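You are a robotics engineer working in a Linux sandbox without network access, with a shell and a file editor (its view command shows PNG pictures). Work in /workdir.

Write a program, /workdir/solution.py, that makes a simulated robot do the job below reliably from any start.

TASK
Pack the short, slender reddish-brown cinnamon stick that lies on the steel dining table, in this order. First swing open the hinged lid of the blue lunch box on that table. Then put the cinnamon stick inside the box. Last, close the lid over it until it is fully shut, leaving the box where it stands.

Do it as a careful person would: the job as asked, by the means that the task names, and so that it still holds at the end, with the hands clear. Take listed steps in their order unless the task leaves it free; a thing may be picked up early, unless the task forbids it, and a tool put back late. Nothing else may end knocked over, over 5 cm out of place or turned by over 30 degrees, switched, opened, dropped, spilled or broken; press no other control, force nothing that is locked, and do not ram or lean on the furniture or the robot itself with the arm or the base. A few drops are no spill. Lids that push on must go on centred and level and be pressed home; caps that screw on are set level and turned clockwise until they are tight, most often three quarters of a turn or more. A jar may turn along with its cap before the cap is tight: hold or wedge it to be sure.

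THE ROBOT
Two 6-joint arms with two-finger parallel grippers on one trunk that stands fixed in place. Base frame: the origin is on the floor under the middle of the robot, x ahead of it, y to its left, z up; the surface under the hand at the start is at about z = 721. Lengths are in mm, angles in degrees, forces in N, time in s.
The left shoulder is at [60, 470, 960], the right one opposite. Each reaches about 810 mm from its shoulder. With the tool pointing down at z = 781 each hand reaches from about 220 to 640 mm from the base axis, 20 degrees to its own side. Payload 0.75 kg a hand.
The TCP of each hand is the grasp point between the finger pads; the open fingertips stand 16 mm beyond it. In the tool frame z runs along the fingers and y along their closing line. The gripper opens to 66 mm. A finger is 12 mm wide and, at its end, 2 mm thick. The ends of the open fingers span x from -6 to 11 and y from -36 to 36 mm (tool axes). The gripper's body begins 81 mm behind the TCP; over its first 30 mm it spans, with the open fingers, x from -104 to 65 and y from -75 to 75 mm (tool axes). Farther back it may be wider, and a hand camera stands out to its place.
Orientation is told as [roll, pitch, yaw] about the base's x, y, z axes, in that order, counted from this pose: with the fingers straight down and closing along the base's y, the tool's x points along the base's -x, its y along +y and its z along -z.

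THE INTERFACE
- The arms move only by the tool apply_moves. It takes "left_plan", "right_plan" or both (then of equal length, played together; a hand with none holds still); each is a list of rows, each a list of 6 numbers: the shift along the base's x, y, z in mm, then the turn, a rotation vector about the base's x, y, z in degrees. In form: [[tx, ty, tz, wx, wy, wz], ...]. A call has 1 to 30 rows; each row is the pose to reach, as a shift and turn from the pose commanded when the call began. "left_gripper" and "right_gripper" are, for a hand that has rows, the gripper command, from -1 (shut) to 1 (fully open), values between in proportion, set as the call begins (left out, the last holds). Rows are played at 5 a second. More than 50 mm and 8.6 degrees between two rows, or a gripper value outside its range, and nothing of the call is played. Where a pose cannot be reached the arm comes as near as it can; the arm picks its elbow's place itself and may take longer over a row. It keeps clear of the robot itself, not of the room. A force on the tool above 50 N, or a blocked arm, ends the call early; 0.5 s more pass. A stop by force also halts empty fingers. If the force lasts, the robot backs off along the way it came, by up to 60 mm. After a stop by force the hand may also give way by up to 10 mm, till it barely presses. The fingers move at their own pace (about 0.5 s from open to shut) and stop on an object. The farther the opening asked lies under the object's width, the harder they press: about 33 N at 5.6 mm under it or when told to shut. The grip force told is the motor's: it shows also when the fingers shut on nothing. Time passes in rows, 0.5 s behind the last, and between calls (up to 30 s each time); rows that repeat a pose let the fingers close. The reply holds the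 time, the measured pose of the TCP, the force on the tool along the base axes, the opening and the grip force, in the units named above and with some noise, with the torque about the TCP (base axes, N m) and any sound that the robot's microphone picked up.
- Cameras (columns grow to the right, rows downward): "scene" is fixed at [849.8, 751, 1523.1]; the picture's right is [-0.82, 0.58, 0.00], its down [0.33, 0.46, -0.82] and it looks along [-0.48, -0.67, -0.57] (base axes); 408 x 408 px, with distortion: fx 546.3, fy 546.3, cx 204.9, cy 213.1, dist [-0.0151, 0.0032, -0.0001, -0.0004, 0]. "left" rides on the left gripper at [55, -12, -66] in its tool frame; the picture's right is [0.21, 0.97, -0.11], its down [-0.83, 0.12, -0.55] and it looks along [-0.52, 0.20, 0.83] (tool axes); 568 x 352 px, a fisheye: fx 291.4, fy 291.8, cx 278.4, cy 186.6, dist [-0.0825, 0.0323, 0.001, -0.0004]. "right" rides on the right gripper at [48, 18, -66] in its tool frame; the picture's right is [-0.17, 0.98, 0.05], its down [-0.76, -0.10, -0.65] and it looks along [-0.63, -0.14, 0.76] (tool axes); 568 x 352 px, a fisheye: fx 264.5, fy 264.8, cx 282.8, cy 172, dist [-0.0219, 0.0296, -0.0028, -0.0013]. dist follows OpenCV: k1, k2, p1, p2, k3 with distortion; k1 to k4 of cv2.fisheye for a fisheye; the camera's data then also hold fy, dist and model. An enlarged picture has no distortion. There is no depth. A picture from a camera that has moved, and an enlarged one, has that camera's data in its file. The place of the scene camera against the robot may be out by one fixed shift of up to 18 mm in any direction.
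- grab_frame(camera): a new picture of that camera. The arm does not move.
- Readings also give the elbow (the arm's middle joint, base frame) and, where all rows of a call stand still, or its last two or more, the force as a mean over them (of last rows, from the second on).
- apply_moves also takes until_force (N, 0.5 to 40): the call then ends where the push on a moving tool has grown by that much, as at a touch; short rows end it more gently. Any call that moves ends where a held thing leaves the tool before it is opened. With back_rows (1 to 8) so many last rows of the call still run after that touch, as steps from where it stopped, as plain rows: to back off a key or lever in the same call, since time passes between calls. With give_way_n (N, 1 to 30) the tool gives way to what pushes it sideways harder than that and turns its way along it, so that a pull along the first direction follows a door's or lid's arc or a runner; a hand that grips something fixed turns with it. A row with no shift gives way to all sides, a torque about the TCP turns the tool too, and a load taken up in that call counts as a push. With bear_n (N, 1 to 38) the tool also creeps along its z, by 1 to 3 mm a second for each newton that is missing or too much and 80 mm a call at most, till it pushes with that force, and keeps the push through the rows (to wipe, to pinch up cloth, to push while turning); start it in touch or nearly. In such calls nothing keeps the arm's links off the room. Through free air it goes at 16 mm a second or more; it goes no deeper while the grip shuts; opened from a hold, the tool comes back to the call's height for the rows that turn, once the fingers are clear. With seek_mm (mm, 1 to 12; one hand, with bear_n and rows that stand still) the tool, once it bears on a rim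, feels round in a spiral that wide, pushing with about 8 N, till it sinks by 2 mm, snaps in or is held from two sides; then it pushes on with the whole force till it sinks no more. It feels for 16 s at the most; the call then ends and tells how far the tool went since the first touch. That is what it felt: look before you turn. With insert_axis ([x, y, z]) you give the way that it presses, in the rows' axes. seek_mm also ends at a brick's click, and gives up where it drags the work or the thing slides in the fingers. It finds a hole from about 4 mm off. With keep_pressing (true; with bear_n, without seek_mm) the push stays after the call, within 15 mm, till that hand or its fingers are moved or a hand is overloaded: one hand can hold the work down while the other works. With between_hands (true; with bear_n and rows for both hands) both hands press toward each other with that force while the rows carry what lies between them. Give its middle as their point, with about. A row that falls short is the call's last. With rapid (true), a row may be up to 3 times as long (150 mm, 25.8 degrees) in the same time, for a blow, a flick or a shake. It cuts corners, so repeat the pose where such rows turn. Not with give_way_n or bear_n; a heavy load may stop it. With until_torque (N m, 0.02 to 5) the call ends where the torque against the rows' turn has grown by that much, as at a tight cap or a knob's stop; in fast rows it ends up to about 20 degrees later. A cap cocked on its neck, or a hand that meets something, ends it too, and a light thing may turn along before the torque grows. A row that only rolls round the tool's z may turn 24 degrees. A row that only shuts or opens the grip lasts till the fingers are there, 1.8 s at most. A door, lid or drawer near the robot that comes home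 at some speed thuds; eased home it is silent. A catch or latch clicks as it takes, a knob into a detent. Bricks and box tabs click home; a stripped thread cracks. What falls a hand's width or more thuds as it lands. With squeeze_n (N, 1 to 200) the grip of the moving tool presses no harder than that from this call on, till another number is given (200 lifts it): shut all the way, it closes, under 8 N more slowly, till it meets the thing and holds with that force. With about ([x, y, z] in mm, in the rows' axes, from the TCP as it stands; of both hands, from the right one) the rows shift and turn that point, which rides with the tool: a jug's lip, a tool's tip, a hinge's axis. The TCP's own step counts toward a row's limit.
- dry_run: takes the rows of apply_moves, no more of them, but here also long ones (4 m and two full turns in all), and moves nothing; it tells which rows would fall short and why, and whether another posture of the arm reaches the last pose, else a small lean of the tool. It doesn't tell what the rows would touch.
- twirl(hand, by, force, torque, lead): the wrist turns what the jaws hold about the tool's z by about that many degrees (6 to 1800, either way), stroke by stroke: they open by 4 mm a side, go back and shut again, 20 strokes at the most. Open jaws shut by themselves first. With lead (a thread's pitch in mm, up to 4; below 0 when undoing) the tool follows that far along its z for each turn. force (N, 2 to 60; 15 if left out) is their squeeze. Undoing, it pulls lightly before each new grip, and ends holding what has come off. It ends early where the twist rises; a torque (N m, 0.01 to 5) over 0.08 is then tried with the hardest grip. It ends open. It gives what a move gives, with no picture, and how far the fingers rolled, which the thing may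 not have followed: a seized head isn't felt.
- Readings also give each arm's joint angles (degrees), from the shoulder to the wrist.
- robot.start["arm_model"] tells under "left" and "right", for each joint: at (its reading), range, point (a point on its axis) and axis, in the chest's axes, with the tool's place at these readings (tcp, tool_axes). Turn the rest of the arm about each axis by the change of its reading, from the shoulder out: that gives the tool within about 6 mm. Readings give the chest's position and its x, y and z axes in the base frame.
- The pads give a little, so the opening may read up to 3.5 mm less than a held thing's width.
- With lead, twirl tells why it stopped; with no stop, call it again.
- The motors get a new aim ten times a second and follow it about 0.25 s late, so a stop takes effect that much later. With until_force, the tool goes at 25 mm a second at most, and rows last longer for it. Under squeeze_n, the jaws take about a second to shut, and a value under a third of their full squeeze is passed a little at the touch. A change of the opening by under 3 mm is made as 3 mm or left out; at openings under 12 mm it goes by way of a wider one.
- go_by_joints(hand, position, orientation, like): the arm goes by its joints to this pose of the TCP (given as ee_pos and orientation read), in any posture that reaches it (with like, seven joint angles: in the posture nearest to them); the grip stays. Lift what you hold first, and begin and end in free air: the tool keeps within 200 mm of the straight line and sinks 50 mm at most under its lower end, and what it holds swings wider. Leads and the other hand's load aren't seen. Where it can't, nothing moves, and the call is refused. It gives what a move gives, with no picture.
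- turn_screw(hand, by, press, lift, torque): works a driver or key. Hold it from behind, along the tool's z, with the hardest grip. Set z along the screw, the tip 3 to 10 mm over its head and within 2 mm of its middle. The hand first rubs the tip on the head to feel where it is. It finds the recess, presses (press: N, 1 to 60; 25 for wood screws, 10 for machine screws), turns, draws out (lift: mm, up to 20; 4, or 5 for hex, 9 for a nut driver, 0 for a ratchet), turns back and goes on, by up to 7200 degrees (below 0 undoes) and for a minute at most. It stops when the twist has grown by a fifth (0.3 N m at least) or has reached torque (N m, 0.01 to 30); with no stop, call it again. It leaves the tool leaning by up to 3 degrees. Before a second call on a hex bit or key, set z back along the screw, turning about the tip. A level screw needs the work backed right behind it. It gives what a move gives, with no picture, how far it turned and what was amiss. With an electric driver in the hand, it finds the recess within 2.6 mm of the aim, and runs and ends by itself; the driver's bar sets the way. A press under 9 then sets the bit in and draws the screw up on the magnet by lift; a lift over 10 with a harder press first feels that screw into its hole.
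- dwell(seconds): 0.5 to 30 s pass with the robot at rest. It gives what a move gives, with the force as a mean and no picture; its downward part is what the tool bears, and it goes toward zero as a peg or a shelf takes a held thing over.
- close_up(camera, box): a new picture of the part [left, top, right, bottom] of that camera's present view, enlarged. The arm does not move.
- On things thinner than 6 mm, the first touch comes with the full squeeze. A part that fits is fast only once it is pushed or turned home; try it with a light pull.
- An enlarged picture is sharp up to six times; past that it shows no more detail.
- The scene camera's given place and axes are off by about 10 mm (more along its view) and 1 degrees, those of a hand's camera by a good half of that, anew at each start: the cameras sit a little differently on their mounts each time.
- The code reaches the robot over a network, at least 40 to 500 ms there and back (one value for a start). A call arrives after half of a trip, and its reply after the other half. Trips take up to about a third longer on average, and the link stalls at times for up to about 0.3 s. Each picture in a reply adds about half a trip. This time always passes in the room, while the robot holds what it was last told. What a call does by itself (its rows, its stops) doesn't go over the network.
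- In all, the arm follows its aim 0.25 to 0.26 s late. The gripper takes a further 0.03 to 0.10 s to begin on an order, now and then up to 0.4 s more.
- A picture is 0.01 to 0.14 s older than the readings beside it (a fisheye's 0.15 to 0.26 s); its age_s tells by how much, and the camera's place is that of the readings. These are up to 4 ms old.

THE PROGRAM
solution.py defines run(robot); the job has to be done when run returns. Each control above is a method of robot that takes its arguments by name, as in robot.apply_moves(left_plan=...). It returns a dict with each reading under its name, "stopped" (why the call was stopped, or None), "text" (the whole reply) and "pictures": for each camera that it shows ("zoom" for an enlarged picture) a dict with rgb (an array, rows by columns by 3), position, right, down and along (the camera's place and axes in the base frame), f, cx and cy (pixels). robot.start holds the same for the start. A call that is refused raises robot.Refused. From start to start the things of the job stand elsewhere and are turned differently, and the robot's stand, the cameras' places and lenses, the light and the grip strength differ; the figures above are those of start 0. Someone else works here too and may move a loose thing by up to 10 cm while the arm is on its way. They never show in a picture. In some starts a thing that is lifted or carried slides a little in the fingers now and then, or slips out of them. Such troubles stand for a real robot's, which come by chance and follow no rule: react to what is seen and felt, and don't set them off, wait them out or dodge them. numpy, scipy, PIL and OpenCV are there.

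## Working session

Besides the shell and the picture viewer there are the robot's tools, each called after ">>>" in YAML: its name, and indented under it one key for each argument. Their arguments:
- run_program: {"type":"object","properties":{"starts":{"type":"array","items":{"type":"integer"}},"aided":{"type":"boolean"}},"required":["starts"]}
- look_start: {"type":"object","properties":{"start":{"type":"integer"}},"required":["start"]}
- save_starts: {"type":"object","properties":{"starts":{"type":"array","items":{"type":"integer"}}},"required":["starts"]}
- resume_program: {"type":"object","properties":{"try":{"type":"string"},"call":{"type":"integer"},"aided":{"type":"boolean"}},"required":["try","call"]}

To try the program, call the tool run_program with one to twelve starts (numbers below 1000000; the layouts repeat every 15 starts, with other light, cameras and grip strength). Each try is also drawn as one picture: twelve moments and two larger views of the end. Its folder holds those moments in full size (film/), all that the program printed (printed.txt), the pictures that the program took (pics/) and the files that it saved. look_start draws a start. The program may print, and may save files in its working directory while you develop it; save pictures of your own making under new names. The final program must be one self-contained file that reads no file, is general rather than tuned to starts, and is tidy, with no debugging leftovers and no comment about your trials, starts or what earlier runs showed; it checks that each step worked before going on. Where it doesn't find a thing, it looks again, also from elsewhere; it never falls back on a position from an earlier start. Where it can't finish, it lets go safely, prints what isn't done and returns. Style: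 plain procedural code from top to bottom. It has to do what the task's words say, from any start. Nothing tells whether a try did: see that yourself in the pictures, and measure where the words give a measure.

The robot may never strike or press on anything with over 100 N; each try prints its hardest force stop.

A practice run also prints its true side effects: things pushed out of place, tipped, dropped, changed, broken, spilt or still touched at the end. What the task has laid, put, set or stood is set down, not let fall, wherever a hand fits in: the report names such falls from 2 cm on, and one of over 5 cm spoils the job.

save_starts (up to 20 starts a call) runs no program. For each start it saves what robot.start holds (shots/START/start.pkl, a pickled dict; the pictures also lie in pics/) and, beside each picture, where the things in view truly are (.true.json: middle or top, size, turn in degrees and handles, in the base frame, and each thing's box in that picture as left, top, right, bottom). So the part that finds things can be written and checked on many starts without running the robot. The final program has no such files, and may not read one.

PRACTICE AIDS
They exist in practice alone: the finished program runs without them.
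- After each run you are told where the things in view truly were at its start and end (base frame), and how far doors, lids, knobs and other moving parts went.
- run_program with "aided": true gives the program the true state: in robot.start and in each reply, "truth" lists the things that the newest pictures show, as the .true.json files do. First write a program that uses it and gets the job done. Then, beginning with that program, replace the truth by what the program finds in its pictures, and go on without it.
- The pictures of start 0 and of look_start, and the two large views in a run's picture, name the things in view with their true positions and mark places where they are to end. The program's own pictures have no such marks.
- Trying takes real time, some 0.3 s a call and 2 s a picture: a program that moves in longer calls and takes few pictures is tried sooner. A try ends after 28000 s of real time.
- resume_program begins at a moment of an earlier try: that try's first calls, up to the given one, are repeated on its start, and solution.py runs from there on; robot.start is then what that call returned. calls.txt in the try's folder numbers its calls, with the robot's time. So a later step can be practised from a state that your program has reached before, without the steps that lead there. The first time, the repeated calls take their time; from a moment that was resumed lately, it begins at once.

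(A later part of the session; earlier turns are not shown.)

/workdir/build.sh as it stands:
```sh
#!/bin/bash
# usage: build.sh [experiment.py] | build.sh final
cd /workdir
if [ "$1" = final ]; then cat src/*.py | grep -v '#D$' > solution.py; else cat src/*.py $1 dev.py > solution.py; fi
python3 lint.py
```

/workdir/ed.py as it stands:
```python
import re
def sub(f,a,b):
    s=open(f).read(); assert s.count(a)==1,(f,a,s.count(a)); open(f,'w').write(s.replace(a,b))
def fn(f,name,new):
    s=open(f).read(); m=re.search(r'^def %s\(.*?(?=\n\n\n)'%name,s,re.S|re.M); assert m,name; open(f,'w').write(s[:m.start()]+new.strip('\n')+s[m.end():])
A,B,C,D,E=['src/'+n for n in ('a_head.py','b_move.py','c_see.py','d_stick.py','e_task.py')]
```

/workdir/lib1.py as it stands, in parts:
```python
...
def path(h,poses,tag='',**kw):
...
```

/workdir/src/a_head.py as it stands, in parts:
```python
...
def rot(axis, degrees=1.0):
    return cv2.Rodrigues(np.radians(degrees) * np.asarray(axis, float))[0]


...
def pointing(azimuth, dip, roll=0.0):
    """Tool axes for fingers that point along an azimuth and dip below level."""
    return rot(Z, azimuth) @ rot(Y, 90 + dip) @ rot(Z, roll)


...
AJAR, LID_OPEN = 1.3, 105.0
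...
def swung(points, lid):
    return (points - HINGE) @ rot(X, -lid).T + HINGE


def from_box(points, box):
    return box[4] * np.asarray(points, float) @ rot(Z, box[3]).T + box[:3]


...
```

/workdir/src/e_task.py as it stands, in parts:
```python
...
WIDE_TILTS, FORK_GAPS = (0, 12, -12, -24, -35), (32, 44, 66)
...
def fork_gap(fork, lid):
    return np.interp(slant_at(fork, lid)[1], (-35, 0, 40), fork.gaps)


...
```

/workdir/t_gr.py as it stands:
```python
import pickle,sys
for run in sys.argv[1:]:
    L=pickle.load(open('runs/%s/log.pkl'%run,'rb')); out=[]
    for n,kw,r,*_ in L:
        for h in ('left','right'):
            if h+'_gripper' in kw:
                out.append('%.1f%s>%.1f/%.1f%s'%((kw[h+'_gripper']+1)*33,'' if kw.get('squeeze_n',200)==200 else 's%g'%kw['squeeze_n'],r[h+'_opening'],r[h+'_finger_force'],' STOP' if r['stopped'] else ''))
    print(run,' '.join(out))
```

```bash
cd /workdir && sed -n 310,390p src/e_task.py; cat /tmp/t_cmp.py
```

```text
             rear: SimpleNamespace(way=-inward, down=.3, contact=plan.touch.contact, lowest=0)}

    def bear(twists, forces):
        """Squeeze the box and twist the claw. A hand that is borne upward presses down the harder."""
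        paths = {front: reach(front, [prising(box, *claw, twist, 3) for twist in twists]), rear: held * len(twists)}
        play(paths, {hand: [strain(hand, q, (hold.way - hold.down * Z) * force, hold.contact)
                            for q, force in zip(paths[hand], forces)] for hand, hold in holds.items()})
        for hand, hold in holds.items():
            height = pose(hand)[0][2] - forward(hand, paths[hand][-1])[0][2]
            hold.lowest = min(hold.lowest, height)
            hold.down = min(hold.down + (height - hold.lowest) / 40, .65)

    bear([28] * 4, np.linspace(2, 10, 4))
    for twist, force in zip((25, 22, 18), np.linspace(10, squeeze, 4)[1:]):
        bear([twist + 1.5, twist], [force - 1, force])
    for twist in range(15, -16, -3):
        bear([twist + 1.5, twist], [squeeze] * 2)
    bear([twist] * 6, np.linspace(squeeze, 0, 6))
    glide(front, *prising(box, *claw, twist, -20))
    glide(front, *raised(pose(front), 40))
    glide(rear, *raised(at_wall(box, *stop, 12), 35, 25))


# ---------------------------------------------------------------- swinging the lid

# A swing's stages are the lid's angle and how deep its rim lies in the fork. Spots on the rim are x, y and the
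# heading that points inward. Tilts are those of the fingers against the lid, the best first; the gap follows them.
RIM_SPOTS = [(0, -66, 90), (-50, -66, 90), (50, -66, 90), (-92.5, -58.5, 45), (92.5, -58.5, 135),
             (-100, -25, 0), (100, -25, 180)]
WIDE_TILTS, FORK_GAPS = (0, 12, -12, -24, -35), (32, 44, 66)
PROPPING = SimpleNamespace(stages=[(1, -20), (1, 3), (7, 5), (15, 7), (25, 9), (25, -20)], spots=RIM_SPOTS[:1],
                           shut_tilts=(20, 30, 40, 50), wide_tilts=(-60,), gaps=(66, 66, 66))
RAISING = SimpleNamespace(stages=[(17, -20), (17, 25), (35, 25), (55, 25), (80, 25), (101, 25), (101, -20)],
                          spots=RIM_SPOTS[3:], shut_tilts=(20, 30, 40), wide_tilts=WIDE_TILTS, gaps=FORK_GAPS)
LOWERING = SimpleNamespace(stages=[(105, -20), (105, 32), (80, 21), (55, 21), (30, 17), (14, 10), (7, 4), (5, -20)],
                           spots=RIM_SPOTS, shut_tilts=(35, 28, 42), wide_tilts=WIDE_TILTS, gaps=FORK_GAPS)


def from_angle(swing, lid):
    """What is left of a swing from this angle of the lid on."""
    rest = [stage for stage in swing.stages[2:] if (stage[0] - lid) * np.sign(swing.stages[-1][0] - lid) > 3]
    depth = np.interp(lid, *zip(*sorted(swing.stages[1:-1])))
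    return SimpleNamespace(**vars(swing) | {"stages": [(lid, -20), (lid, depth)] + rest})


def slant_at(fork, lid):
    return np.add(fork.shut, np.subtract(fork.wide, fork.shut) * max(lid - 5, 0) / 100)


def fork_gap(fork, lid):
    return np.interp(slant_at(fork, lid)[1], (-35, 0, 40), fork.gaps)


def forking(box, fork, lid, depth):
    """The pose that has the lid's rim on the lower finger, so far from its tip, and the other finger above the lid."""
    (x, y, inward), (skew, tilt) = fork.spot, slant_at(fork, lid)
    depth += (depth > 20) * max(0, -fork.wide[1]) / 4
    axes = rot(Z, box[3]) @ rot(X, -lid) @ pointing(inward, tilt, -90 * fork.lower) @ rot(Y, skew)
    return from_box(swung([x, y, 41], lid), box) - axes @ [3.4, fork.lower * fork_gap(fork, lid) / 2, 16 - depth], axes


def swing_plans(box, swing):
    """Ways for a fork to go along with the lid. It may turn on the rim between shut and wide open."""
    lids = np.array([lid for lid, _ in swing.stages[:1] + swing.stages + swing.stages[-1:]])
    plans = []
    for hand, spot, lower, bend in product(SIDE, swing.spots, (1, -1), (1, -1)):
        def best_forks(slants, part):
            forks = []
            for shut, wide in slants:
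                fork = SimpleNamespace(hand=hand, spot=spot, lower=lower, shut=shut, wide=wide, gaps=swing.gaps)
                poses = [forking(box, fork, *stage) for stage in swing.stages]
                path = solve(hand, compress([raised(poses[0], 10, 40), *poses, raised(poses[-1], 10, 40)], part), bend)
                if path and all(clearance(hand, q, 66, np.r_[box[:5], lid], working=True) > 5
                                for q, lid in zip(path, lids[part])):
                    skews = abs(shut[0]) + abs(wide[0])
                    tilts = abs(shut[1] - swing.shut_tilts[0]) + abs(wide[1] - swing.wide_tilts[0])
                    fork.path, fork.cost = path, skews / 4 + tilts / 2 + tightness(hand, path) + whim()
                    forks.append(fork)
            return ranked(forks)[:4]

        shuts, wides = (list(product((0, -20, 20, -40, 40), tilts)) for tilts in (swing.shut_tilts, swing.wide_tilts))
import sys; sys.path.insert(0,'/workdir')
from t_plan import *
OLD=SimpleNamespace(**vars(LOWERING)|{'shut_tilts':(50,42),'stages':[(105, -20), (105, 25), (80, 25), (55, 25), (30, 20), (14, 12), (7, 5), (5, -20)]})
for k in range(15):
    box,S.stick=L[k][0],None; out=[k]
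    for sw in (OLD,LOWERING):
        S.dice=np.random.default_rng(0); p=swing_plans(box,sw); out+=[(len(p),p and round(min(x.cost for x in p)))]
    print(*out,end=' | ')
```

```bash
cd /workdir && cat src/b_move.py
```

```text
# ---------------------------------------------------------------- planning

LOWEST, HIGHEST = np.array([-170, -95, 22, -168, -100, -170]), np.array([170, 68, 165, 168, 122, 170])
PALM = np.r_[corners((-30, 30), (-75, -38, 0, 38, 75), (-81, -111)), corners((-104, -65), (-25, 25), (-81, -120)),
             corners((40, 65), (-28, 28), (-50, -80))]
TRUNK_EDGE = 183, 835  # x and z


def arm_balls(hand, q, opening):
    """Middles and radii of balls that cover an arm. The first 16 are the fingers' ends."""
    elbow, wrist, axes = links(hand, q)
    fingers = np.stack([finger(1, opening), finger(-1, opening)], 1).reshape(-1, 3)
    tool = np.r_[fingers, PALM, [[0, 0, -135], [0, 0, -165]]]
    along = np.linspace(0, 1, 8)[:, None]
    middles = np.r_[(tool + Z * HAND) @ axes.T + wrist, wrist + (elbow - wrist) * along]
    return middles, np.r_[np.zeros(len(tool) - 2), np.full(10, 38)]


def gap_between(first, second):
    return (cdist(first[0], second[0]) - first[1][:, None] - second[1]).min() - 25


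def trunk_gap(middles, radii):
    return ((middles[:, [0, 2]] - TRUNK_EDGE).max(1) - radii).min()


def clearance(hand, q, opening, box, beside=None, working=False):
    """The least gap from an arm to the box, the table, low things on it, the trunk and the balls beside it.

    The fingers' ends of a working hand count only against the trunk, which the robot avoids by its readings."""
    balls = arm_balls(hand, q, opening)
    trunk = trunk_gap(*balls)
    if trunk < 50:
        trunk = min(trunk, trunk_gap(*arm_balls(hand, q - joint_error(hand), opening)))
    middles, radii = (part[16 * working:] for part in balls)
    aside = np.linalg.norm(middles[:, :2] - box[:2], axis=1) - 210
    gaps = [box_gap(middles, box), middles[:, 2] - box[2]]
    if S.stick is not None:
        aside = np.minimum(aside, np.linalg.norm(middles[:, :2] - S.stick.mean(0)[:2], axis=1) - 90)
        gaps.append(cdist(middles, np.linspace(*S.stick, 5)).min(1) - 12)
    gaps.append(np.maximum(middles[:, 2] - box[2] - 60, -aside))
    gap = min((np.min(gaps, 0) - radii).min(), trunk)
    return gap if beside is None else min(gap, gap_between(balls, beside))


def leeway(hand, q):
    """By how many degrees the joints stay within their ranges, and the wrist away from straight."""
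    told = q - joint_error(hand)
    return min((told - LOWEST).min(), (HIGHEST - told).min(), abs(told[4]) - 10)


def tightness(hand, path):
    return max(0, 15 - min(leeway(hand, q) for q in path))


def solve(hand, poses, bend, margin=0.0):
    """Joint angles along a run of poses, or None where the arm cannot follow it."""
    path = []
    for position, axes in poses:
        q = inverse(hand, position, axes, bend)
        if q is None or leeway(hand, q) < margin or path and np.abs(q - path[-1]).max() > 70:
            return None
        path.append(q)
    return path


def workable(hand, poses, opening, box, room):
    """Joint angles for a run of working poses that leave so much room, with the better bend of the wrist; or None."""
    paths = [path for path in (solve(hand, poses, bend) for bend in (1, -1)) if path]
    if paths and all(clearance(hand, q, opening, box, working=True) > room for q in paths[0]):
        return max(paths, key=lambda path: min(leeway(hand, q) for q in path))
    return None


def whim():
    """A random part of a plan's cost. It grows with each setback, so that other plans get their turn."""
    return S.dice.uniform(0, 3 + 6 * S.setbacks)


def ranked(plans):
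    return sorted(plans, key=lambda plan: plan.cost)


def cheapest(plans, goal):
    plan = min(plans, key=lambda plan: plan.cost, default=None)
    if not plan:
        raise Setback("no arm reaches " + goal)
    note('PLAN', goal, brief(plan)) #D
    return plan


def balls_now(hand):
    return arm_balls(hand, joints(hand), S.last[hand + "_opening"])


def stepped(hand, stations, step=28):
    """Joint angles through the stations, close enough together to be rows."""
    path = []
    for a, b in zip(stations, stations[1:]):
        poses = [forward(hand, q) for q in np.linspace(a, b, 7)]
        count = 6 * max(max(np.linalg.norm(p - o) / step, np.linalg.norm(turn_between(r, s)) / 5)
                        for (p, r), (o, s) in zip(poses, poses[1:]))
        path += list(np.linspace(a, b, int(max(count, np.abs(b - a).max() / 7)) + 2)[1:])
    return path


def route(hand, goal, opening):
    """A free way by the joints: straight if that is clear, else over two raised stations."""
    start, beside, dice = joints(hand), balls_now(OTHER[hand]), np.random.default_rng(0)
    ends = [(q, clearance(hand, q, opening, S.known[BOX], beside)) for q in (start, goal)]

    def free(q):
        need = min(42 - attempt / 80, *(gap - 2 + .5 * np.abs(q - end).max() for end, gap in ends))
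        return clearance(hand, q, opening, S.known[BOX], beside) > need

    for attempt in range(1500):
        detours = [q - np.eye(6)[1] * dice.uniform(0, 15 + attempt / 30) + dice.normal(0, 1 + attempt / 50, 6)
                   for q in (start, goal) if attempt]
        if all(leeway(hand, q) > 0 and free(q) for q in detours):
            path = stepped(hand, [start, *detours, goal])
            if all(map(free, path)):
                return path
    raise Setback("no free way for the %s arm" % hand)


# ---------------------------------------------------------------- moving

PLAY = np.array([.18, 1, .42, .3, .25, .1])  # how far each joint trails its aim
STIFFNESS = np.array([2.6, 4, 4, 1.3, 1.5, .3])  # N m for each degree
TIP = np.array([3.4, 0, 16])


def strain(hand, q, force, at=TIP):
    """How far the joints must be aimed past q for a point of the tool to push with a force."""
    points = [position + axes @ at for position, axes in (forward(hand, q + d) for d in np.eye(7, 6) * .01)]
    return (points[:6] - points[6]) @ force / np.radians(10) / STIFFNESS


def come_to_rest(hand, lead):
    """Take the joints as they stand for the aim that has been reached. This also takes up the arm's sag."""
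    S.aim[hand], S.lead[hand], S.sent[hand] = read_joints(hand), lead, read_joints(hand) + lead


def take_reply(reply):
    S.last = reply
    S.touched |= any(box_gap(balls_now(hand)[0], S.known).min() < 10 for hand in SIDE)
    if reply["stopped"]:
        for hand in SIDE:
            come_to_rest(hand, np.zeros(6))
        raise Setback(reply["stopped"])


def play(paths, strains=None, opening=None, **options):
    """Play joint paths, one for each hand named."""
    before = {hand: read_joints(hand) for hand in paths}
    for hand, path in paths.items():
        origin, axes = forward(hand, S.sent[hand])
        rows = options[hand + "_plan"] = []
        for k, q in enumerate(path - joint_error(hand)):
            S.lead[hand] = (S.lead[hand] + (10 * (q - S.aim[hand])).clip(-PLAY, PLAY)).clip(-PLAY, PLAY)
            S.aim[hand], S.sent[hand] = q, q + S.lead[hand] + (strains[hand][k] if strains else 0)
            position, turned = forward(hand, S.sent[hand])
            rows.append(np.r_[position - origin, turn_between(axes, turned)].tolist())
        if opening is not None:
            options[hand + "_gripper"] = opening / 33 - 1
    take_reply(S.robot.apply_moves(**options))
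    for hand in () if strains else paths:
        now = read_joints(hand)
        come_to_rest(hand, np.where(np.abs(now - before[hand]) > .15, np.sign(S.lead[hand]) * PLAY,
                                    np.clip(S.sent[hand] - now, -PLAY, PLAY)))


def follow(hand, path, opening=None, rows=24):
    """Play a path in legs of so many rows, each from where the joints have got to."""
    while path:
        path = stepped(hand, [joints(hand), path[0]]) + path[1:]
        leg, path = path[:rows], path[rows:]
        play({hand: leg + leg[-1:]}, opening=opening)


def bear_down(hand, path, forces):
    play({hand: path}, {hand: [strain(hand, q, -Z * force) for q, force in zip(path, forces)]})


def grip(hand, opening):
    """Set the fingers' opening. Tells how hard they press."""
    play({hand: [joints(hand)] * 3}, opening=opening)
    return S.last[hand + "_finger_force"]


def travel(hand, goal, opening=None):
    """Go to a posture through free air. Rows cannot steer the wrist through straight; its joints can."""
    error = joint_error(hand)
    path = [joints(hand)] + route(hand, goal, S.last[hand + "_opening"] if opening is None else opening)
    for k, (bent, leg) in enumerate(groupby(path, lambda q: np.sign(int((q - error)[4] / 9)))):
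        leg = list(leg)
        if bent and k:
            position, axes = forward(hand, leg[0] - error)
            angles = Rotation.from_matrix(axes * [-1, 1, -1]).as_euler("xyz", degrees=True)
            take_reply(S.robot.go_by_joints(hand=hand, position=position.tolist(), orientation=angles.tolist(),
                                            like=np.insert(leg[0] - error, 2, 0).tolist()))
            come_to_rest(hand, S.lead[hand])
        if bent:
            follow(hand, leg, opening, 14)


def line(start, end, step):
    turn = turn_between(start[1], end[1])
    count = int(max(np.linalg.norm(end[0] - start[0]) / step, np.linalg.norm(turn) / 4)) + 2
    return [(start[0] + (end[0] - start[0]) * f, rot(turn * f) @ start[1]) for f in np.arange(1, count + 1) / count]


def reach(hand, poses):
    path = solve(hand, poses, np.sign(read_joints(hand)[4]), -6)
    if path is None:
        raise Setback("the %s arm cannot reach that far" % hand)
    return path


def glide(hand, position, axes, step=8, opening=None):
    """Move the tool along a straight line."""
    follow(hand, reach(hand, line(pose(hand), (position, axes), step)), opening)


def settle(hand, position, axes):
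    """Glide to a pose in free air, and make up for what the soft joints leave over."""
    for _ in range(3):
        glide(hand, position, axes)
        miss = np.linalg.norm(pose(hand)[0] - position)
        if miss < 2 and np.linalg.norm(turn_between(pose(hand)[1], axes)) < 1.5:
            break
    if miss > 15:
        raise Setback("the %s hand does not get to its place" % hand)


def load(hand):
    return S.last[hand + "_force"][2]


def nudge(hand, spot, rise):
    """Aim the tool a little higher or lower. The wrist, which has the least friction, keeps it over the spot."""
    position, axes = forward(hand, S.aim[hand] + joint_error(hand))
    aside = (spot - pose(hand)[0]) * [.5, .5, 0]
    aim = position + aside + rise * Z, rot(np.degrees(np.cross(axes @ Z, aside)) / HAND) @ axes
    bear_down(hand, reach(hand, [aim] * 2), [0, 0])


def touch_down(hand, spot):
    """Lower the tool over a spot until it is felt to bear on something."""
    free = np.clip(load(hand), 7, 15)
    for _ in np.arange(S.known[2] - 15, pose(hand)[0][2], 2):
        nudge(hand, spot, -2)
        if load(hand) > free + 5:
            break


def ease_off(hand, force):
    """Take all but this force off a tool that bears on something."""
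    spot = pose(hand)[0]
    for _ in range(15):
        if load(hand) > force:
            nudge(hand, spot, min(1 + (load(hand) - force) / 2, 4))
    come_to_rest(hand, np.zeros(6))


def park(hand):
    goal = inverse(hand, np.array([330, 340 * SIDE[hand], 1060]), pointing(0, 90))
    if np.abs(goal - joints(hand)).max() > 10:
        travel(hand, goal)


def stand_clear(_=None):
    for hand in SIDE:
        park(hand)
    return True
```

```bash
cd /workdir && cp -r src /tmp/src_bak7 && cat > /tmp/e1.py <<'EOF'
import sys; sys.path.insert(0,'/workdir')
from ed import *
sub(E,'''heading that points inward. Tilts are those of the fingers against the lid, the best first; the gap follows them.
''','''heading that points inward. Tilts are those of the fingers against the lid, the best first; the gap follows them.
# With a roll, the rim comes to ride on the lower finger's edge instead of its face.
''')
sub(E,"wide_tilts=(-60,), gaps=(66, 66, 66))","wide_tilts=(-60,), gaps=(66, 66, 66), roll=0)")
sub(E,"shut_tilts=(20, 30, 40), wide_tilts=WIDE_TILTS, gaps=FORK_GAPS)","shut_tilts=(20, 30, 40), wide_tilts=WIDE_TILTS, gaps=FORK_GAPS, roll=0)")
sub(E,"shut_tilts=(35, 28, 42), wide_tilts=WIDE_TILTS, gaps=FORK_GAPS)","shut_tilts=(35, 28, 42), wide_tilts=WIDE_TILTS, gaps=FORK_GAPS, roll=22)")
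sub(E,'''    axes = rot(Z, box[3]) @ rot(X, -lid) @ pointing(inward, tilt, -90 * fork.lower) @ rot(Y, skew)
    return from_box(swung([x, y, 41], lid), box) - axes @ [3.4, fork.lower * fork_gap(fork, lid) / 2, 16 - depth], axes
''','''    roll = np.interp(lid, (30, LID_OPEN), (fork.swing.roll if x > 0 else -fork.swing.roll, 0))
    axes = rot(Z, box[3]) @ rot(X, -lid) @ pointing(inward, tilt, roll - 90 * fork.lower) @ rot(Y, skew)
    rim = from_box(swung([x, y, 41 - abs(roll) / 9], lid), box)
    return rim - axes @ [3.4, fork.lower * fork_gap(fork, lid) / 2, 16 - depth], axes
''')
sub(E,"(-35, 0, 40), fork.gaps)","(-35, 0, 40), fork.swing.gaps)")
sub(E,"shut=shut, wide=wide, gaps=swing.gaps)","shut=shut, wide=wide, swing=swing)")
EOF
python3 /tmp/e1.py; grep -n "LID_OPEN" src/*.py | head -3; ./build.sh; sed -i "s/{'shut_tilts'/{'roll':0,'shut_tilts'/" /tmp/t_cmp.py; cat t_plan.py | head -20; time python3 /tmp/t_cmp.py
```

```text
src/a_head.py:99:AJAR, LID_OPEN = 1.3, 105.0
src/e_task.py:114:    best = max((AJAR, 15, 30, 45, 60, 80, LID_OPEN), key=lambda lid: score(np.r_[S.known[:5], lid]))
src/e_task.py:115:    return {best: 12, AJAR: 3, LID_OPEN: 2}
import pickle,time,sys,glob
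exec(''.join(open(f).read() for f in sorted(glob.glob('src/*.py'))))
def note(*a): pass
def box_err(): return 0
S.known=np.zeros(36); L=pickle.load(open('lay.pkl','rb')); L[12][0][[2,4]]=710,1.1
np.set_printoptions(linewidth=200,suppress=True)
def brief(p): return 0
def true_box(): return np.zeros(6)
S.setbacks=0
0 (52, 6) (45, 11) | 1 (37, 8) (32, 11) | 2 (28, 7) (16, 7) | 3 (24, 19) (11, 14) | 4 (27, 26) (23, 27) | 5 (28, 3) (17, 2) | 6 (59, 6) (27, 6) | 7 (35, 4) (25, 9) | 8 (34, 6) (27, 7) | 9 (51, 6) (33, 10) | 10 (22, 11) (12, 17) | 11 (56, 12) (33, 9) | 12 (30, 8) (11, 5) | 13 (69, 11) (44, 13) | 14 (60, 2) (37, 7) | 
real	0m45.121s
user	0m45.224s
sys	0m0.032s
```

>>> run_program:
  starts: [318,320,325,324]
  aided: true

```text
start 318: the program ran to its end; ended at 488 s after 234 calls; force stops 0; side effects: none; picture: runs/106_start318/film.png
truly, at the start (base frame, mm): lunch box lid middle [576.0, -82.0, 789.0], turned to -0.0 degrees (shut 0.0, open 105.0); cinnamon quill middle [361.0, -259.0, 732.0], turned -6.0 degrees; chopstick middle [416.0, 85.0, 729.0], turned -22.0 degrees; chopstick middle [458.0, 101.0, 729.0], turned -16.0 degrees; used rice bowl middle [453.0, 210.0, 753.0], turned -39.0 degrees; lunch box middle [577.0, -80.0, 746.0], turned -27.0 degrees; table drawer middle [415.0, 40.0, 629.0], slid to 0.0 (shut 0.0, open 255.0)
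truly, at the end (base frame, mm): lunch box lid middle [585.0, -76.0, 789.0], turned to -0.0 degrees (shut 0.0, open 105.0); cinnamon quill middle [534.0, -69.0, 736.0], turned -23.0 degrees; lunch box top [586.0, -74.0, 730.0], turned -23.0 degrees; used rice bowl middle [453.0, 210.0, 753.0], turned -39.0 degrees; chopstick middle [458.0, 101.0, 729.0], turned -16.0 degrees; chopstick middle [416.0, 85.0, 729.0], turned -22.0 degrees
truly, parts that move: lunch box lid turns from 0 (shut) to 105 (open) degrees: -0 at the start, -0 to 105 on the way, -0 at the end; table drawer slides from 0 (shut) to 255 (open) mm: 0 at the start, 0 to 0 on the way, 0 at the end
Done: find the box and the stick
Done: open the lid
Done: lay the stick in the box
Done: shut the lid
Done: leave the box in its place

start 320: the program ran to its end; ended at 530 s after 272 calls; force stops 0; side effects: none; picture: runs/106_start320/film.png
truly, at the start (base frame, mm): lunch box lid middle [499.0, 86.0, 783.0], turned to -0.0 degrees (shut 0.0, open 105.0); cinnamon quill middle [312.0, -42.0, 717.0], turned -89.0 degrees; chopstick middle [400.0, 225.0, 713.0], turned 6.0 degrees; chopstick middle [398.0, 239.0, 713.0], turned 6.0 degrees; lunch box middle [502.0, 87.0, 734.0], turned -61.0 degrees; used rice bowl middle [387.0, 366.0, 737.0], turned -91.0 degrees
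truly, at the end (base frame, mm): lunch box lid middle [504.0, 84.0, 783.0], turned to -0.0 degrees (shut 0.0, open 105.0); cinnamon quill middle [464.0, 134.0, 721.0], turned 0.0 degrees; used rice bowl middle [387.0, 366.0, 737.0], turned -91.0 degrees; chopstick middle [398.0, 239.0, 713.0], turned 6.0 degrees; chopstick middle [400.0, 225.0, 713.0], turned 6.0 degrees
truly, parts that move: lunch box lid turns from 0 (shut) to 105 (open) degrees: -0 at the start, -0 to 105 on the way, -0 at the end; table drawer slides from 0 (shut) to 255 (open) mm: 0 at the start, 0 to 0 on the way, 0 at the end
Done: find the box and the stick
Done: open the lid
Done: lay the stick in the box
Done: shut the lid
Done: leave the box in its place

start 325: the program ran to its end; ended at 485 s after 238 calls; force stops 0; side effects: none; picture: runs/106_start325/film.png
truly, at the start (base frame, mm): lunch box lid middle [543.0, -141.0, 797.0], turned to -0.0 degrees (shut 0.0, open 105.0); cinnamon quill middle [419.0, 64.0, 732.0], turned 134.0 degrees; chopstick middle [556.0, 163.0, 729.0], turned 6.0 degrees; chopstick middle [517.0, 262.0, 729.0], turned 1.0 degrees; table drawer middle [419.0, 87.0, 629.0], slid to 0.0 (shut 0.0, open 255.0); lunch box middle [546.0, -139.0, 749.0], turned -48.0 degrees; used rice bowl middle [510.0, 356.0, 752.0], turned -124.0 degrees
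truly, at the end (base frame, mm): lunch box lid middle [542.0, -146.0, 797.0], turned to -0.0 degrees (shut 0.0, open 105.0); cinnamon quill middle [551.0, -137.0, 736.0], turned 46.0 degrees; lunch box top [544.0, -144.0, 730.0], turned -46.0 degrees; chopstick middle [517.0, 262.0, 729.0], turned 1.0 degrees; lunch box middle [544.0, -144.0, 749.0], turned -46.0 degrees; chopstick middle [556.0, 163.0, 729.0], turned 6.0 degrees
truly, parts that move: lunch box lid turns from 0 (shut) to 105 (open) degrees: -0 at the start, -0 to 105 on the way, -0 at the end; table drawer slides from 0 (shut) to 255 (open) mm: 0 at the start, 0 to 0 on the way, 0 at the end
Done: find the box and the stick
Done: open the lid
Done: lay the stick in the box
Done: shut the lid
Done: leave the box in its place

start 324: the program ran to its end; ended at 646 s after 309 calls; force stops 0; side effects: none; picture: runs/106_start324/film.png
truly, at the start (base frame, mm): lunch box lid middle [484.0, -107.0, 781.0], turned to -0.0 degrees (shut 0.0, open 105.0); cinnamon quill middle [312.0, 36.0, 723.0], turned -109.0 degrees; chopstick middle [494.0, 153.0, 720.0], turned 22.0 degrees; lunch box middle [484.0, -109.0, 738.0], turned 167.0 degrees; chopstick middle [520.0, 218.0, 720.0], turned 3.0 degrees; used rice bowl middle [529.0, 317.0, 744.0], turned -55.0 degrees; table drawer middle [393.0, 78.0, 620.0], slid to 0.0 (shut 0.0, open 255.0)
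truly, at the end (base frame, mm): lunch box lid middle [485.0, -109.0, 781.0], turned to -0.0 degrees (shut 0.0, open 105.0); used rice bowl middle [529.0, 317.0, 744.0], turned -55.0 degrees; chopstick middle [520.0, 218.0, 720.0], turned 3.0 degrees; chopstick middle [494.0, 153.0, 720.0], turned 22.0 degrees; lunch box middle [484.0, -111.0, 738.0], turned 167.0 degrees
truly, parts that move: lunch box lid turns from 0 (shut) to 105 (open) degrees: -0 at the start, -0 to 105 on the way, -0 at the end; table drawer slides from 0 (shut) to 255 (open) mm: 0 at the start, 0 to 0 on the way, 0 at the end
Done: find the box and the stick
Done: open the lid
Done: lay the stick in the box
Done: shut the lid
Done: leave the box in its place
```

```bash
cd /workdir; python3 t_gr.py 106_start318 106_start320 106_start325 106_start324 2>&1 | cut -c1-900; python3 t_jam.py 106_start318 106_start320 106_start325 106_start324 | cut -c1-300; cat sh.sh
```

```text
106_start318 66.0>66.0/0.1 66.0>66.0/0.2 66.0>66.0/0.1 66.0>66.0/0.0 66.0>66.0/0.1 66.0>66.0/0.1 66.0>66.0/0.0 66.0>66.0/0.0 66.0>66.0/0.0 66.0>66.0/0.0 66.0>66.0/0.1 66.0>66.0/0.0 66.0>66.0/0.0 66.0>66.0/0.0 66.0>66.0/0.0 66.0>66.0/0.1 66.0>66.0/0.0 66.0>66.0/0.1 66.0>66.0/0.0 66.0>66.0/0.0 66.0>66.0/0.0 66.0>66.0/0.1 66.0>66.0/0.0 66.0>66.0/0.1 66.0>66.0/0.0 66.0>66.0/0.0 0.0>0.0/25.1 32.0>32.0/0.0 66.0>66.0/0.1 66.0>66.0/0.1 66.0>66.0/0.1 66.0>66.0/0.0 66.0>66.0/0.1 66.0>66.0/0.0 66.0>66.0/0.1 66.0>66.0/0.1 66.0>66.0/0.1 66.0>65.8/0.0 66.0>66.0/0.1 66.0>66.0/0.1 66.0>66.0/0.0 66.0>66.0/0.0 59.4>59.1/0.6 66.0>66.0/0.1 55.0>55.2/0.3 49.5>49.0/0.0 44.9>45.1/0.0 66.0>66.0/0.1 66.0>66.0/0.0 66.0>66.0/0.0 66.0>66.0/0.1 66.0>66.0/0.0 66.0>66.0/0.1 36.0>36.1/0.1 16.9>17.0/0.0 12.9>13.1/0.2 16.6>17.0/0.1 12.6>13.1/0.1 16.3>16.1/0.0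 12.3>12.0/0.0 16.0>16.1/0.1 12.0>12.0/0.1 15.7>16.1/0.0 11.7>1
106_start320 66.0>65.9/0.1 66.0>65.9/0.1 66.0>65.9/0.0 66.0>65.9/0.1 66.0>65.9/0.0 66.0>65.9/0.0 66.0>65.9/0.1 66.0>65.9/0.2 66.0>65.9/0.1 66.0>65.9/0.0 66.0>65.9/0.0 66.0>65.9/0.2 66.0>65.9/0.1 66.0>65.9/0.2 66.0>65.9/0.0 66.0>65.9/0.1 66.0>65.9/0.0 66.0>65.9/0.0 66.0>65.9/0.3 66.0>65.9/0.0 0.0>0.0/25.2 32.0>32.0/0.1 66.0>65.9/0.1 66.0>65.9/0.0 66.0>65.9/0.0 66.0>65.9/0.1 66.0>65.9/0.1 66.0>65.9/0.0 66.0>65.9/0.2 66.0>65.9/0.0 66.0>65.9/0.1 66.0>65.9/0.0 66.0>65.9/0.0 66.0>65.9/0.0 66.0>65.9/0.1 55.5>55.8/0.1 66.0>65.9/0.0 52.2>51.8/0.0 48.1>47.9/0.4 44.7>45.0/0.5 66.0>65.9/0.0 66.0>65.9/0.1 66.0>65.9/0.1 66.0>65.9/0.1 66.0>65.9/0.0 36.0>36.0/0.0 18.0>18.7/2.8 18.0>18.4/1.9 18.0>18.0/0.1 14.0>14.0/0.1 17.7>17.6/0.2 13.7>13.7/0.0 17.4>17.6/0.0 13.4>13.7/0.1 17.1>16.6/0.0 13.1>12.6/0.7 16.8>16.6/0.0 12.8>13.0/0.1 16.5>16.9/0.1 12.5>13.0/0.1 16.2>15.8/0.0 12.2>12.2/1.1 15.9>16.2/0.0 11.9>1
106_start325 66.0>65.9/0.0 66.0>65.9/0.1 66.0>65.9/0.1 66.0>65.9/0.0 66.0>65.9/0.0 66.0>65.9/0.0 66.0>65.9/0.0 66.0>65.9/0.0 66.0>65.9/0.1 66.0>65.9/0.1 66.0>65.9/0.1 66.0>65.9/0.1 66.0>65.9/0.0 66.0>65.9/0.0 66.0>65.9/0.1 66.0>65.9/0.1 66.0>65.9/0.1 66.0>65.9/0.1 66.0>65.9/0.1 66.0>65.9/0.0 66.0>65.9/0.0 66.0>65.9/0.0 66.0>65.9/0.1 0.0>0.0/16.3 32.0>32.0/0.1 66.0>65.9/0.1 66.0>65.9/0.1 66.0>65.9/0.1 66.0>65.9/0.0 66.0>65.9/0.1 66.0>65.9/0.1 66.0>65.9/0.1 66.0>65.9/0.1 66.0>65.9/0.0 66.0>65.9/0.0 66.0>65.9/0.1 66.0>65.9/0.1 51.7>52.2/0.0 66.0>65.9/0.0 49.5>49.3/0.0 46.8>46.2/0.0 44.4>43.4/0.2 66.0>65.9/0.1 66.0>65.9/0.0 66.0>65.9/0.0 66.0>65.9/0.0 36.0>36.0/0.2 19.2>19.4/0.4 15.2>15.7/0.2 18.9>18.7/0.1 14.9>14.7/0.0 18.6>18.6/0.0 14.6>14.6/0.0 18.3>18.1/0.1 14.3>14.1/0.0 18.0>18.2/0.2 14.0>14.2/0.0 17.7>17.3/0.0 13.7>13.1/0.0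 17.4>17.3/0.0 13.4>13.3/0.1 17.1>17.3/0.0 13.1>13.3/0.0 16.8>1
106_start324 66.0>66.1/0.1 66.0>66.1/0.1 66.0>66.1/0.1 66.0>66.1/0.2 66.0>66.1/0.1 66.0>66.1/0.1 66.0>66.1/0.0 66.0>66.1/0.1 66.0>66.1/0.1 66.0>66.1/0.1 66.0>66.1/0.0 66.0>66.1/0.0 66.0>66.1/0.1 66.0>66.1/0.2 66.0>66.1/0.0 66.0>66.1/0.0 66.0>66.1/0.1 66.0>66.1/0.1 66.0>66.1/0.1 66.0>66.1/0.0 66.0>66.1/0.0 66.0>66.1/0.0 66.0>66.1/0.1 0.0>0.0/25.8 66.0>66.1/0.1 66.0>66.1/0.2 66.0>66.1/0.1 66.0>65.8/0.1 66.0>65.8/0.0 0.0>0.0/24.9 66.0>66.1/0.1 66.0>66.1/0.0 66.0>66.1/0.0 66.0>66.1/0.1 66.0>66.1/0.1 66.0>66.1/0.1 0.0>0.0/23.2 66.0>66.1/0.0 66.0>66.1/0.0 66.0>66.1/0.0 66.0>66.1/0.1 66.0>66.1/0.1 66.0>66.1/0.0 66.0>66.1/0.1 0.0>0.0/25.8 32.0>31.9/0.0 66.0>66.1/0.1 66.0>66.1/0.0 66.0>66.1/0.0 66.0>66.1/0.0 66.0>66.1/0.0 66.0>65.8/0.0 66.0>66.1/0.0 66.0>66.1/0.1 66.0>66.1/0.2 66.0>66.1/0.1 55.5>56.0/0.2 66.0>66.1/0.1 52.2>52.1/0.2 48.1>48.2/0.2 44.7>45.1/0.9 66.0>66.1/0.1 66.0>66.1/0.0 66.0>66.1
106_318 s0.96 105:d32 l  4 u 32 m 0| 91:d25 l 18 u -2 m 0| 55:d21 l  1 u 11 m 0| 30:d17 l  0 u  8 m 0| 14:d12 l -0 u 11 m 1|  7:d 5 l -1 u 13 m 1|  2:d-19 l 15 u 27 m 1
106_320 s1.12 105:d32 l  9 u 24 m 0| 87:d23 l 14 u -1 m 0| 56:d22 l  2 u  7 m 0| 32:d17 l  2 u  3 m 0| 15:d12 l  2 u  5 m 2|  8:d 6 l  2 u  7 m 2|  3:d-22 l 16 u 28 m 2
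106_325 s1.12 105:d32 l  7 u 25 m 0| 88:d27 l 19 u -3 m 0| 56:d20 l  3 u  9 m 0| 29:d16 l  1 u  4 m 1| 14:d 9 l  1 u  7 m 2|  3:d-1 l -3 u 15 m 2|  3:d-20 l 17 u 20 m 2
106_324 s1.00 105:d32 l  6 u 29 m 0| 95:d25 l 18 u -0 m 7| 69:d31 l 19 u -0 m 7| 31:d21 l -2 u  9 m 5| 14:d13 l -2 u 10 m 5|  8:d11 l -2 u 10 m 6|  3:d-17 l  8 u 31 m 7
#!/bin/bash
# compact log
sed -E 's/ +/ /g; s/\[ /[/g; s/ \]/]/g; s/\.0\b//g; s/\. / /g; s/\.\]/]/g' runs/$1/log.txt | grep -E "${2:-.}" | grep -vE "${3:-zzzz}"
```

>>> run_program:
  starts: [315,179,151,9,316,317]
  aided: true

```text
start 315: the program ran to its end; ended at 594 s after 335 calls; force stops 0; side effects: none; picture: runs/107_start315/film.png
truly, at the start (base frame, mm): lunch box lid middle [460.0, 25.0, 785.0], turned to -0.0 degrees (shut 0.0, open 105.0); cinnamon quill middle [290.0, 5.0, 728.0], turned 71.0 degrees; chopstick middle [371.0, 296.0, 724.0], turned 1.0 degrees; chopstick middle [370.0, 310.0, 724.0], turned 1.0 degrees; lunch box middle [460.0, 28.0, 742.0], turned -6.0 degrees; used rice bowl middle [301.0, 395.0, 748.0], turned -101.0 degrees; table drawer middle [357.0, 76.0, 624.0], slid to 0.0 (shut 0.0, open 255.0)
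truly, at the end (base frame, mm): lunch box lid middle [461.0, 24.0, 785.0], turned to -0.0 degrees (shut 0.0, open 105.0); cinnamon quill middle [409.0, 20.0, 732.0], turned 86.0 degrees; lunch box top [461.0, 27.0, 725.0], turned -5.0 degrees; used rice bowl middle [301.0, 395.0, 748.0], turned -101.0 degrees; chopstick middle [370.0, 310.0, 724.0], turned 1.0 degrees; chopstick middle [371.0, 296.0, 724.0], turned 1.0 degrees
truly, parts that move: lunch box lid turns from 0 (shut) to 105 (open) degrees: -0 at the start, -0 to 105 on the way, -0 at the end; table drawer slides from 0 (shut) to 255 (open) mm: 0 at the start, 0 to 0 on the way, 0 at the end
Done: find the box and the stick
Done: open the lid
Setback: the fingers missed the stick
Done: lay the stick in the box
Done: shut the lid
Done: leave the box in its place

start 179: the program ran to its end; ended at 2979 s after 1444 calls; force stops 0; side effects: cinnamon quill on the floor; picture: runs/107_start179/film.png
truly, at the start (base frame, mm): lunch box lid middle [348.0, -170.0, 790.0], turned to -0.0 degrees (shut 0.0, open 105.0); cinnamon quill middle [294.0, -12.0, 730.0], turned -126.0 degrees; lunch box middle [347.0, -172.0, 745.0], turned 157.0 degrees; chopstick middle [371.0, 154.0, 727.0], turned -4.0 degrees; chopstick middle [372.0, 168.0, 727.0], turned -4.0 degrees; used rice bowl middle [379.0, 253.0, 751.0], turned -94.0 degrees; table drawer middle [396.0, 31.0, 627.0], slid to 0.0 (shut 0.0, open 255.0)
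truly, at the end (base frame, mm): lunch box lid middle [287.0, -267.0, 832.0], turned to 105.0 degrees (shut 0.0, open 105.0); cinnamon quill middle [313.0, -248.0, 10.0], turned -40.0 degrees; lunch box top [319.0, -162.0, 728.0], turned 163.0 degrees; used rice bowl middle [379.0, 253.0, 751.0], turned -94.0 degrees; lunch box middle [319.0, -162.0, 745.0], turned 163.0 degrees; chopstick middle [372.0, 168.0, 727.0], turned -4.0 degrees; chopstick middle [371.0, 154.0, 727.0], turned -4.0 degrees
truly, parts that move: lunch box lid turns from 0 (shut) to 105 (open) degrees: -0 at the start, -0 to 105 on the way, 105 at the end; table drawer slides from 0 (shut) to 255 (open) mm: 0 at the start, 0 to 0 on the way, 0 at the end
Done: find the box and the stick
Done: open the lid
Setback: the box no longer stands open in its place
Setback: the box no longer stands open in its place
Setback: the box no longer stands open in its place
Setback: the box no longer stands open in its place
Setback: the cinnamon stick was not found
Setback: the cinnamon stick was not found
Setback: the cinnamon stick was not found
Setback: the cinnamon stick was not found
Setback: the cinnamon stick was not found
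Setback: the cinnamon stick was not found
Setback: the cinnamon stick was not found
Setback: the cinnamon stick was not found
Setback: the cinnamon stick was not found
Setback: the cinnamon stick was not found
Setback: the cinnamon stick was not found
Setback: the cinnamon stick was not found
Setback: the cinnamon stick was not found
Setback: the cinnamon stick was not found
Setback: the cinnamon stick was not found
Setback: the cinnamon stick was not found
Not done: lay the stick in the box
Not done: shut the lid
Not done: leave the box in its place

start 151: the program ran to its end; ended at 586 s after 286 calls; force stops 0; side effects: none; picture: runs/107_start151/film.png
truly, at the start (base frame, mm): lunch box lid middle [508.0, -62.0, 786.0], turned to -0.0 degrees (shut 0.0, open 105.0); cinnamon quill middle [262.0, 42.0, 729.0], turned -127.0 degrees; lunch box middle [508.0, -65.0, 743.0], turned -178.0 degrees; chopstick middle [411.0, 176.0, 726.0], turned 10.0 degrees; used rice bowl middle [417.0, 266.0, 749.0], turned -94.0 degrees; chopstick middle [429.0, 109.0, 726.0], turned -4.0 degrees; table drawer middle [351.0, 112.0, 626.0], slid to 0.0 (shut 0.0, open 255.0)
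truly, at the end (base frame, mm): lunch box lid middle [510.0, -59.0, 786.0], turned to -0.0 degrees (shut 0.0, open 105.0); cinnamon quill middle [465.0, -53.0, 733.0], turned 93.0 degrees; used rice bowl middle [417.0, 266.0, 749.0], turned -94.0 degrees; chopstick middle [411.0, 176.0, 726.0], turned 10.0 degrees; chopstick middle [429.0, 109.0, 726.0], turned -4.0 degrees
truly, parts that move: lunch box lid turns from 0 (shut) to 105 (open) degrees: -0 at the start, -0 to 105 on the way, -0 at the end; table drawer slides from 0 (shut) to 255 (open) mm: 0 at the start, 0 to 0 on the way, 0 at the end
Done: find the box and the stick
Done: open the lid
Done: lay the stick in the box
Done: shut the lid
Done: leave the box in its place

start 9: the program ran to its end; ended at 3187 s after 1431 calls; force stops 0; side effects: cinnamon quill on the floor; cinnamon quill was dropped, not set down; picture: runs/107_start9/film.png
truly, at the start (base frame, mm): lunch box lid middle [484.0, -107.0, 781.0], turned to -0.0 degrees (shut 0.0, open 105.0); cinnamon quill middle [312.0, 36.0, 723.0], turned -109.0 degrees; chopstick middle [494.0, 153.0, 720.0], turned 22.0 degrees; lunch box middle [484.0, -109.0, 738.0], turned 167.0 degrees; chopstick middle [520.0, 218.0, 720.0], turned 3.0 degrees; table drawer middle [393.0, 78.0, 620.0], slid to 0.0 (shut 0.0, open 255.0); used rice bowl middle [529.0, 317.0, 744.0], turned -55.0 degrees
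truly, at the end (base frame, mm): lunch box lid middle [447.0, -194.0, 822.0], turned to 105.0 degrees (shut 0.0, open 105.0); cinnamon quill middle [353.0, -345.0, 3.0], turned -90.0 degrees; lunch box top [453.0, -88.0, 721.0], turned 177.0 degrees; used rice bowl middle [529.0, 317.0, 744.0], turned -55.0 degrees; chopstick middle [520.0, 218.0, 720.0], turned 3.0 degrees; chopstick middle [494.0, 153.0, 720.0], turned 22.0 degrees; lunch box middle [453.0, -88.0, 738.0], turned 177.0 degrees
truly, parts that move: lunch box lid turns from 0 (shut) to 105 (open) degrees: -0 at the start, -0 to 105 on the way, 105 at the end; table drawer slides from 0 (shut) to 255 (open) mm: 0 at the start, 0 to 0 on the way, 0 at the end
Done: find the box and the stick
Done: open the lid
Setback: the box no longer stands open in its place
Setback: the cinnamon stick was not found
Setback: the cinnamon stick was not found
Setback: the cinnamon stick was not found
Setback: the cinnamon stick was not found
Setback: the cinnamon stick was not found
Setback: the cinnamon stick was not found
Setback: the cinnamon stick was not found
Setback: the cinnamon stick was not found
Setback: the cinnamon stick was not found
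Setback: the cinnamon stick was not found
Setback: the cinnamon stick was not found
Setback: the cinnamon stick was not found
Setback: the cinnamon stick was not found
Setback: the cinnamon stick was not found
Setback: the cinnamon stick was not found
Setback: the cinnamon stick was not found
Setback: the cinnamon stick was not found
Setback: the cinnamon stick was not found
Setback: the cinnamon stick was not found
Not done: lay the stick in the box
Not done: shut the lid
Not done: leave the box in its place

start 316: the program ran to its end; ended at 603 s after 270 calls; force stops 0; side effects: none; picture: runs/107_start316/film.png
truly, at the start (base frame, mm): lunch box lid middle [508.0, -63.0, 786.0], turned to -0.0 degrees (shut 0.0, open 105.0); cinnamon quill middle [262.0, 42.0, 729.0], turned -127.0 degrees; chopstick middle [429.0, 109.0, 726.0], turned -4.0 degrees; chopstick middle [412.0, 176.0, 726.0], turned 10.0 degrees; used rice bowl middle [417.0, 265.0, 749.0], turned -94.0 degrees; lunch box middle [508.0, -65.0, 743.0], turned -178.0 degrees; table drawer middle [351.0, 112.0, 626.0], slid to 0.0 (shut 0.0, open 255.0)
truly, at the end (base frame, mm): lunch box lid middle [510.0, -68.0, 786.0], turned to -0.0 degrees (shut 0.0, open 105.0); used rice bowl middle [417.0, 265.0, 749.0], turned -94.0 degrees; chopstick middle [412.0, 176.0, 726.0], turned 10.0 degrees; chopstick middle [429.0, 109.0, 726.0], turned -4.0 degrees
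truly, parts that move: lunch box lid turns from 0 (shut) to 105 (open) degrees: -0 at the start, -0 to 105 on the way, -0 at the end; table drawer slides from 0 (shut) to 255 (open) mm: 0 at the start, 0 to 0 on the way, 0 at the end
Done: find the box and the stick
Done: open the lid
Done: lay the stick in the box
Done: shut the lid
Done: leave the box in its place

start 317: the program ran to its end; ended at 486 s after 260 calls; force stops 0; side effects: cinnamon quill broken; picture: runs/107_start317/film.png
truly, at the start (base frame, mm): lunch box lid middle [540.0, 90.0, 791.0], turned to -0.0 degrees (shut 0.0, open 105.0); cinnamon quill middle [339.0, 109.0, 727.0], turned -56.0 degrees; chopstick middle [400.0, 249.0, 724.0], turned 0.0 degrees; chopstick middle [400.0, 263.0, 724.0], turned 0.0 degrees; used rice bowl middle [435.0, 383.0, 748.0], turned -111.0 degrees; lunch box middle [541.0, 92.0, 744.0], turned -32.0 degrees
truly, at the end (base frame, mm): lunch box lid middle [540.0, 99.0, 791.0], turned to -0.0 degrees (shut 0.0, open 105.0); cinnamon quill middle [494.0, 135.0, 729.0], turned -133.0 degrees; used rice bowl middle [435.0, 383.0, 748.0], turned -111.0 degrees; chopstick middle [400.0, 263.0, 724.0], turned 0.0 degrees; chopstick middle [400.0, 249.0, 724.0], turned 0.0 degrees
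truly, parts that move: lunch box lid turns from 0 (shut) to 105 (open) degrees: -0 at the start, -0 to 105 on the way, -0 at the end; table drawer slides from 0 (shut) to 255 (open) mm: 0 at the start, 0 to 0 on the way, 0 at the end
Done: find the box and the stick
Done: open the lid
Done: lay the stick in the box
Done: shut the lid
Done: leave the box in its place
```

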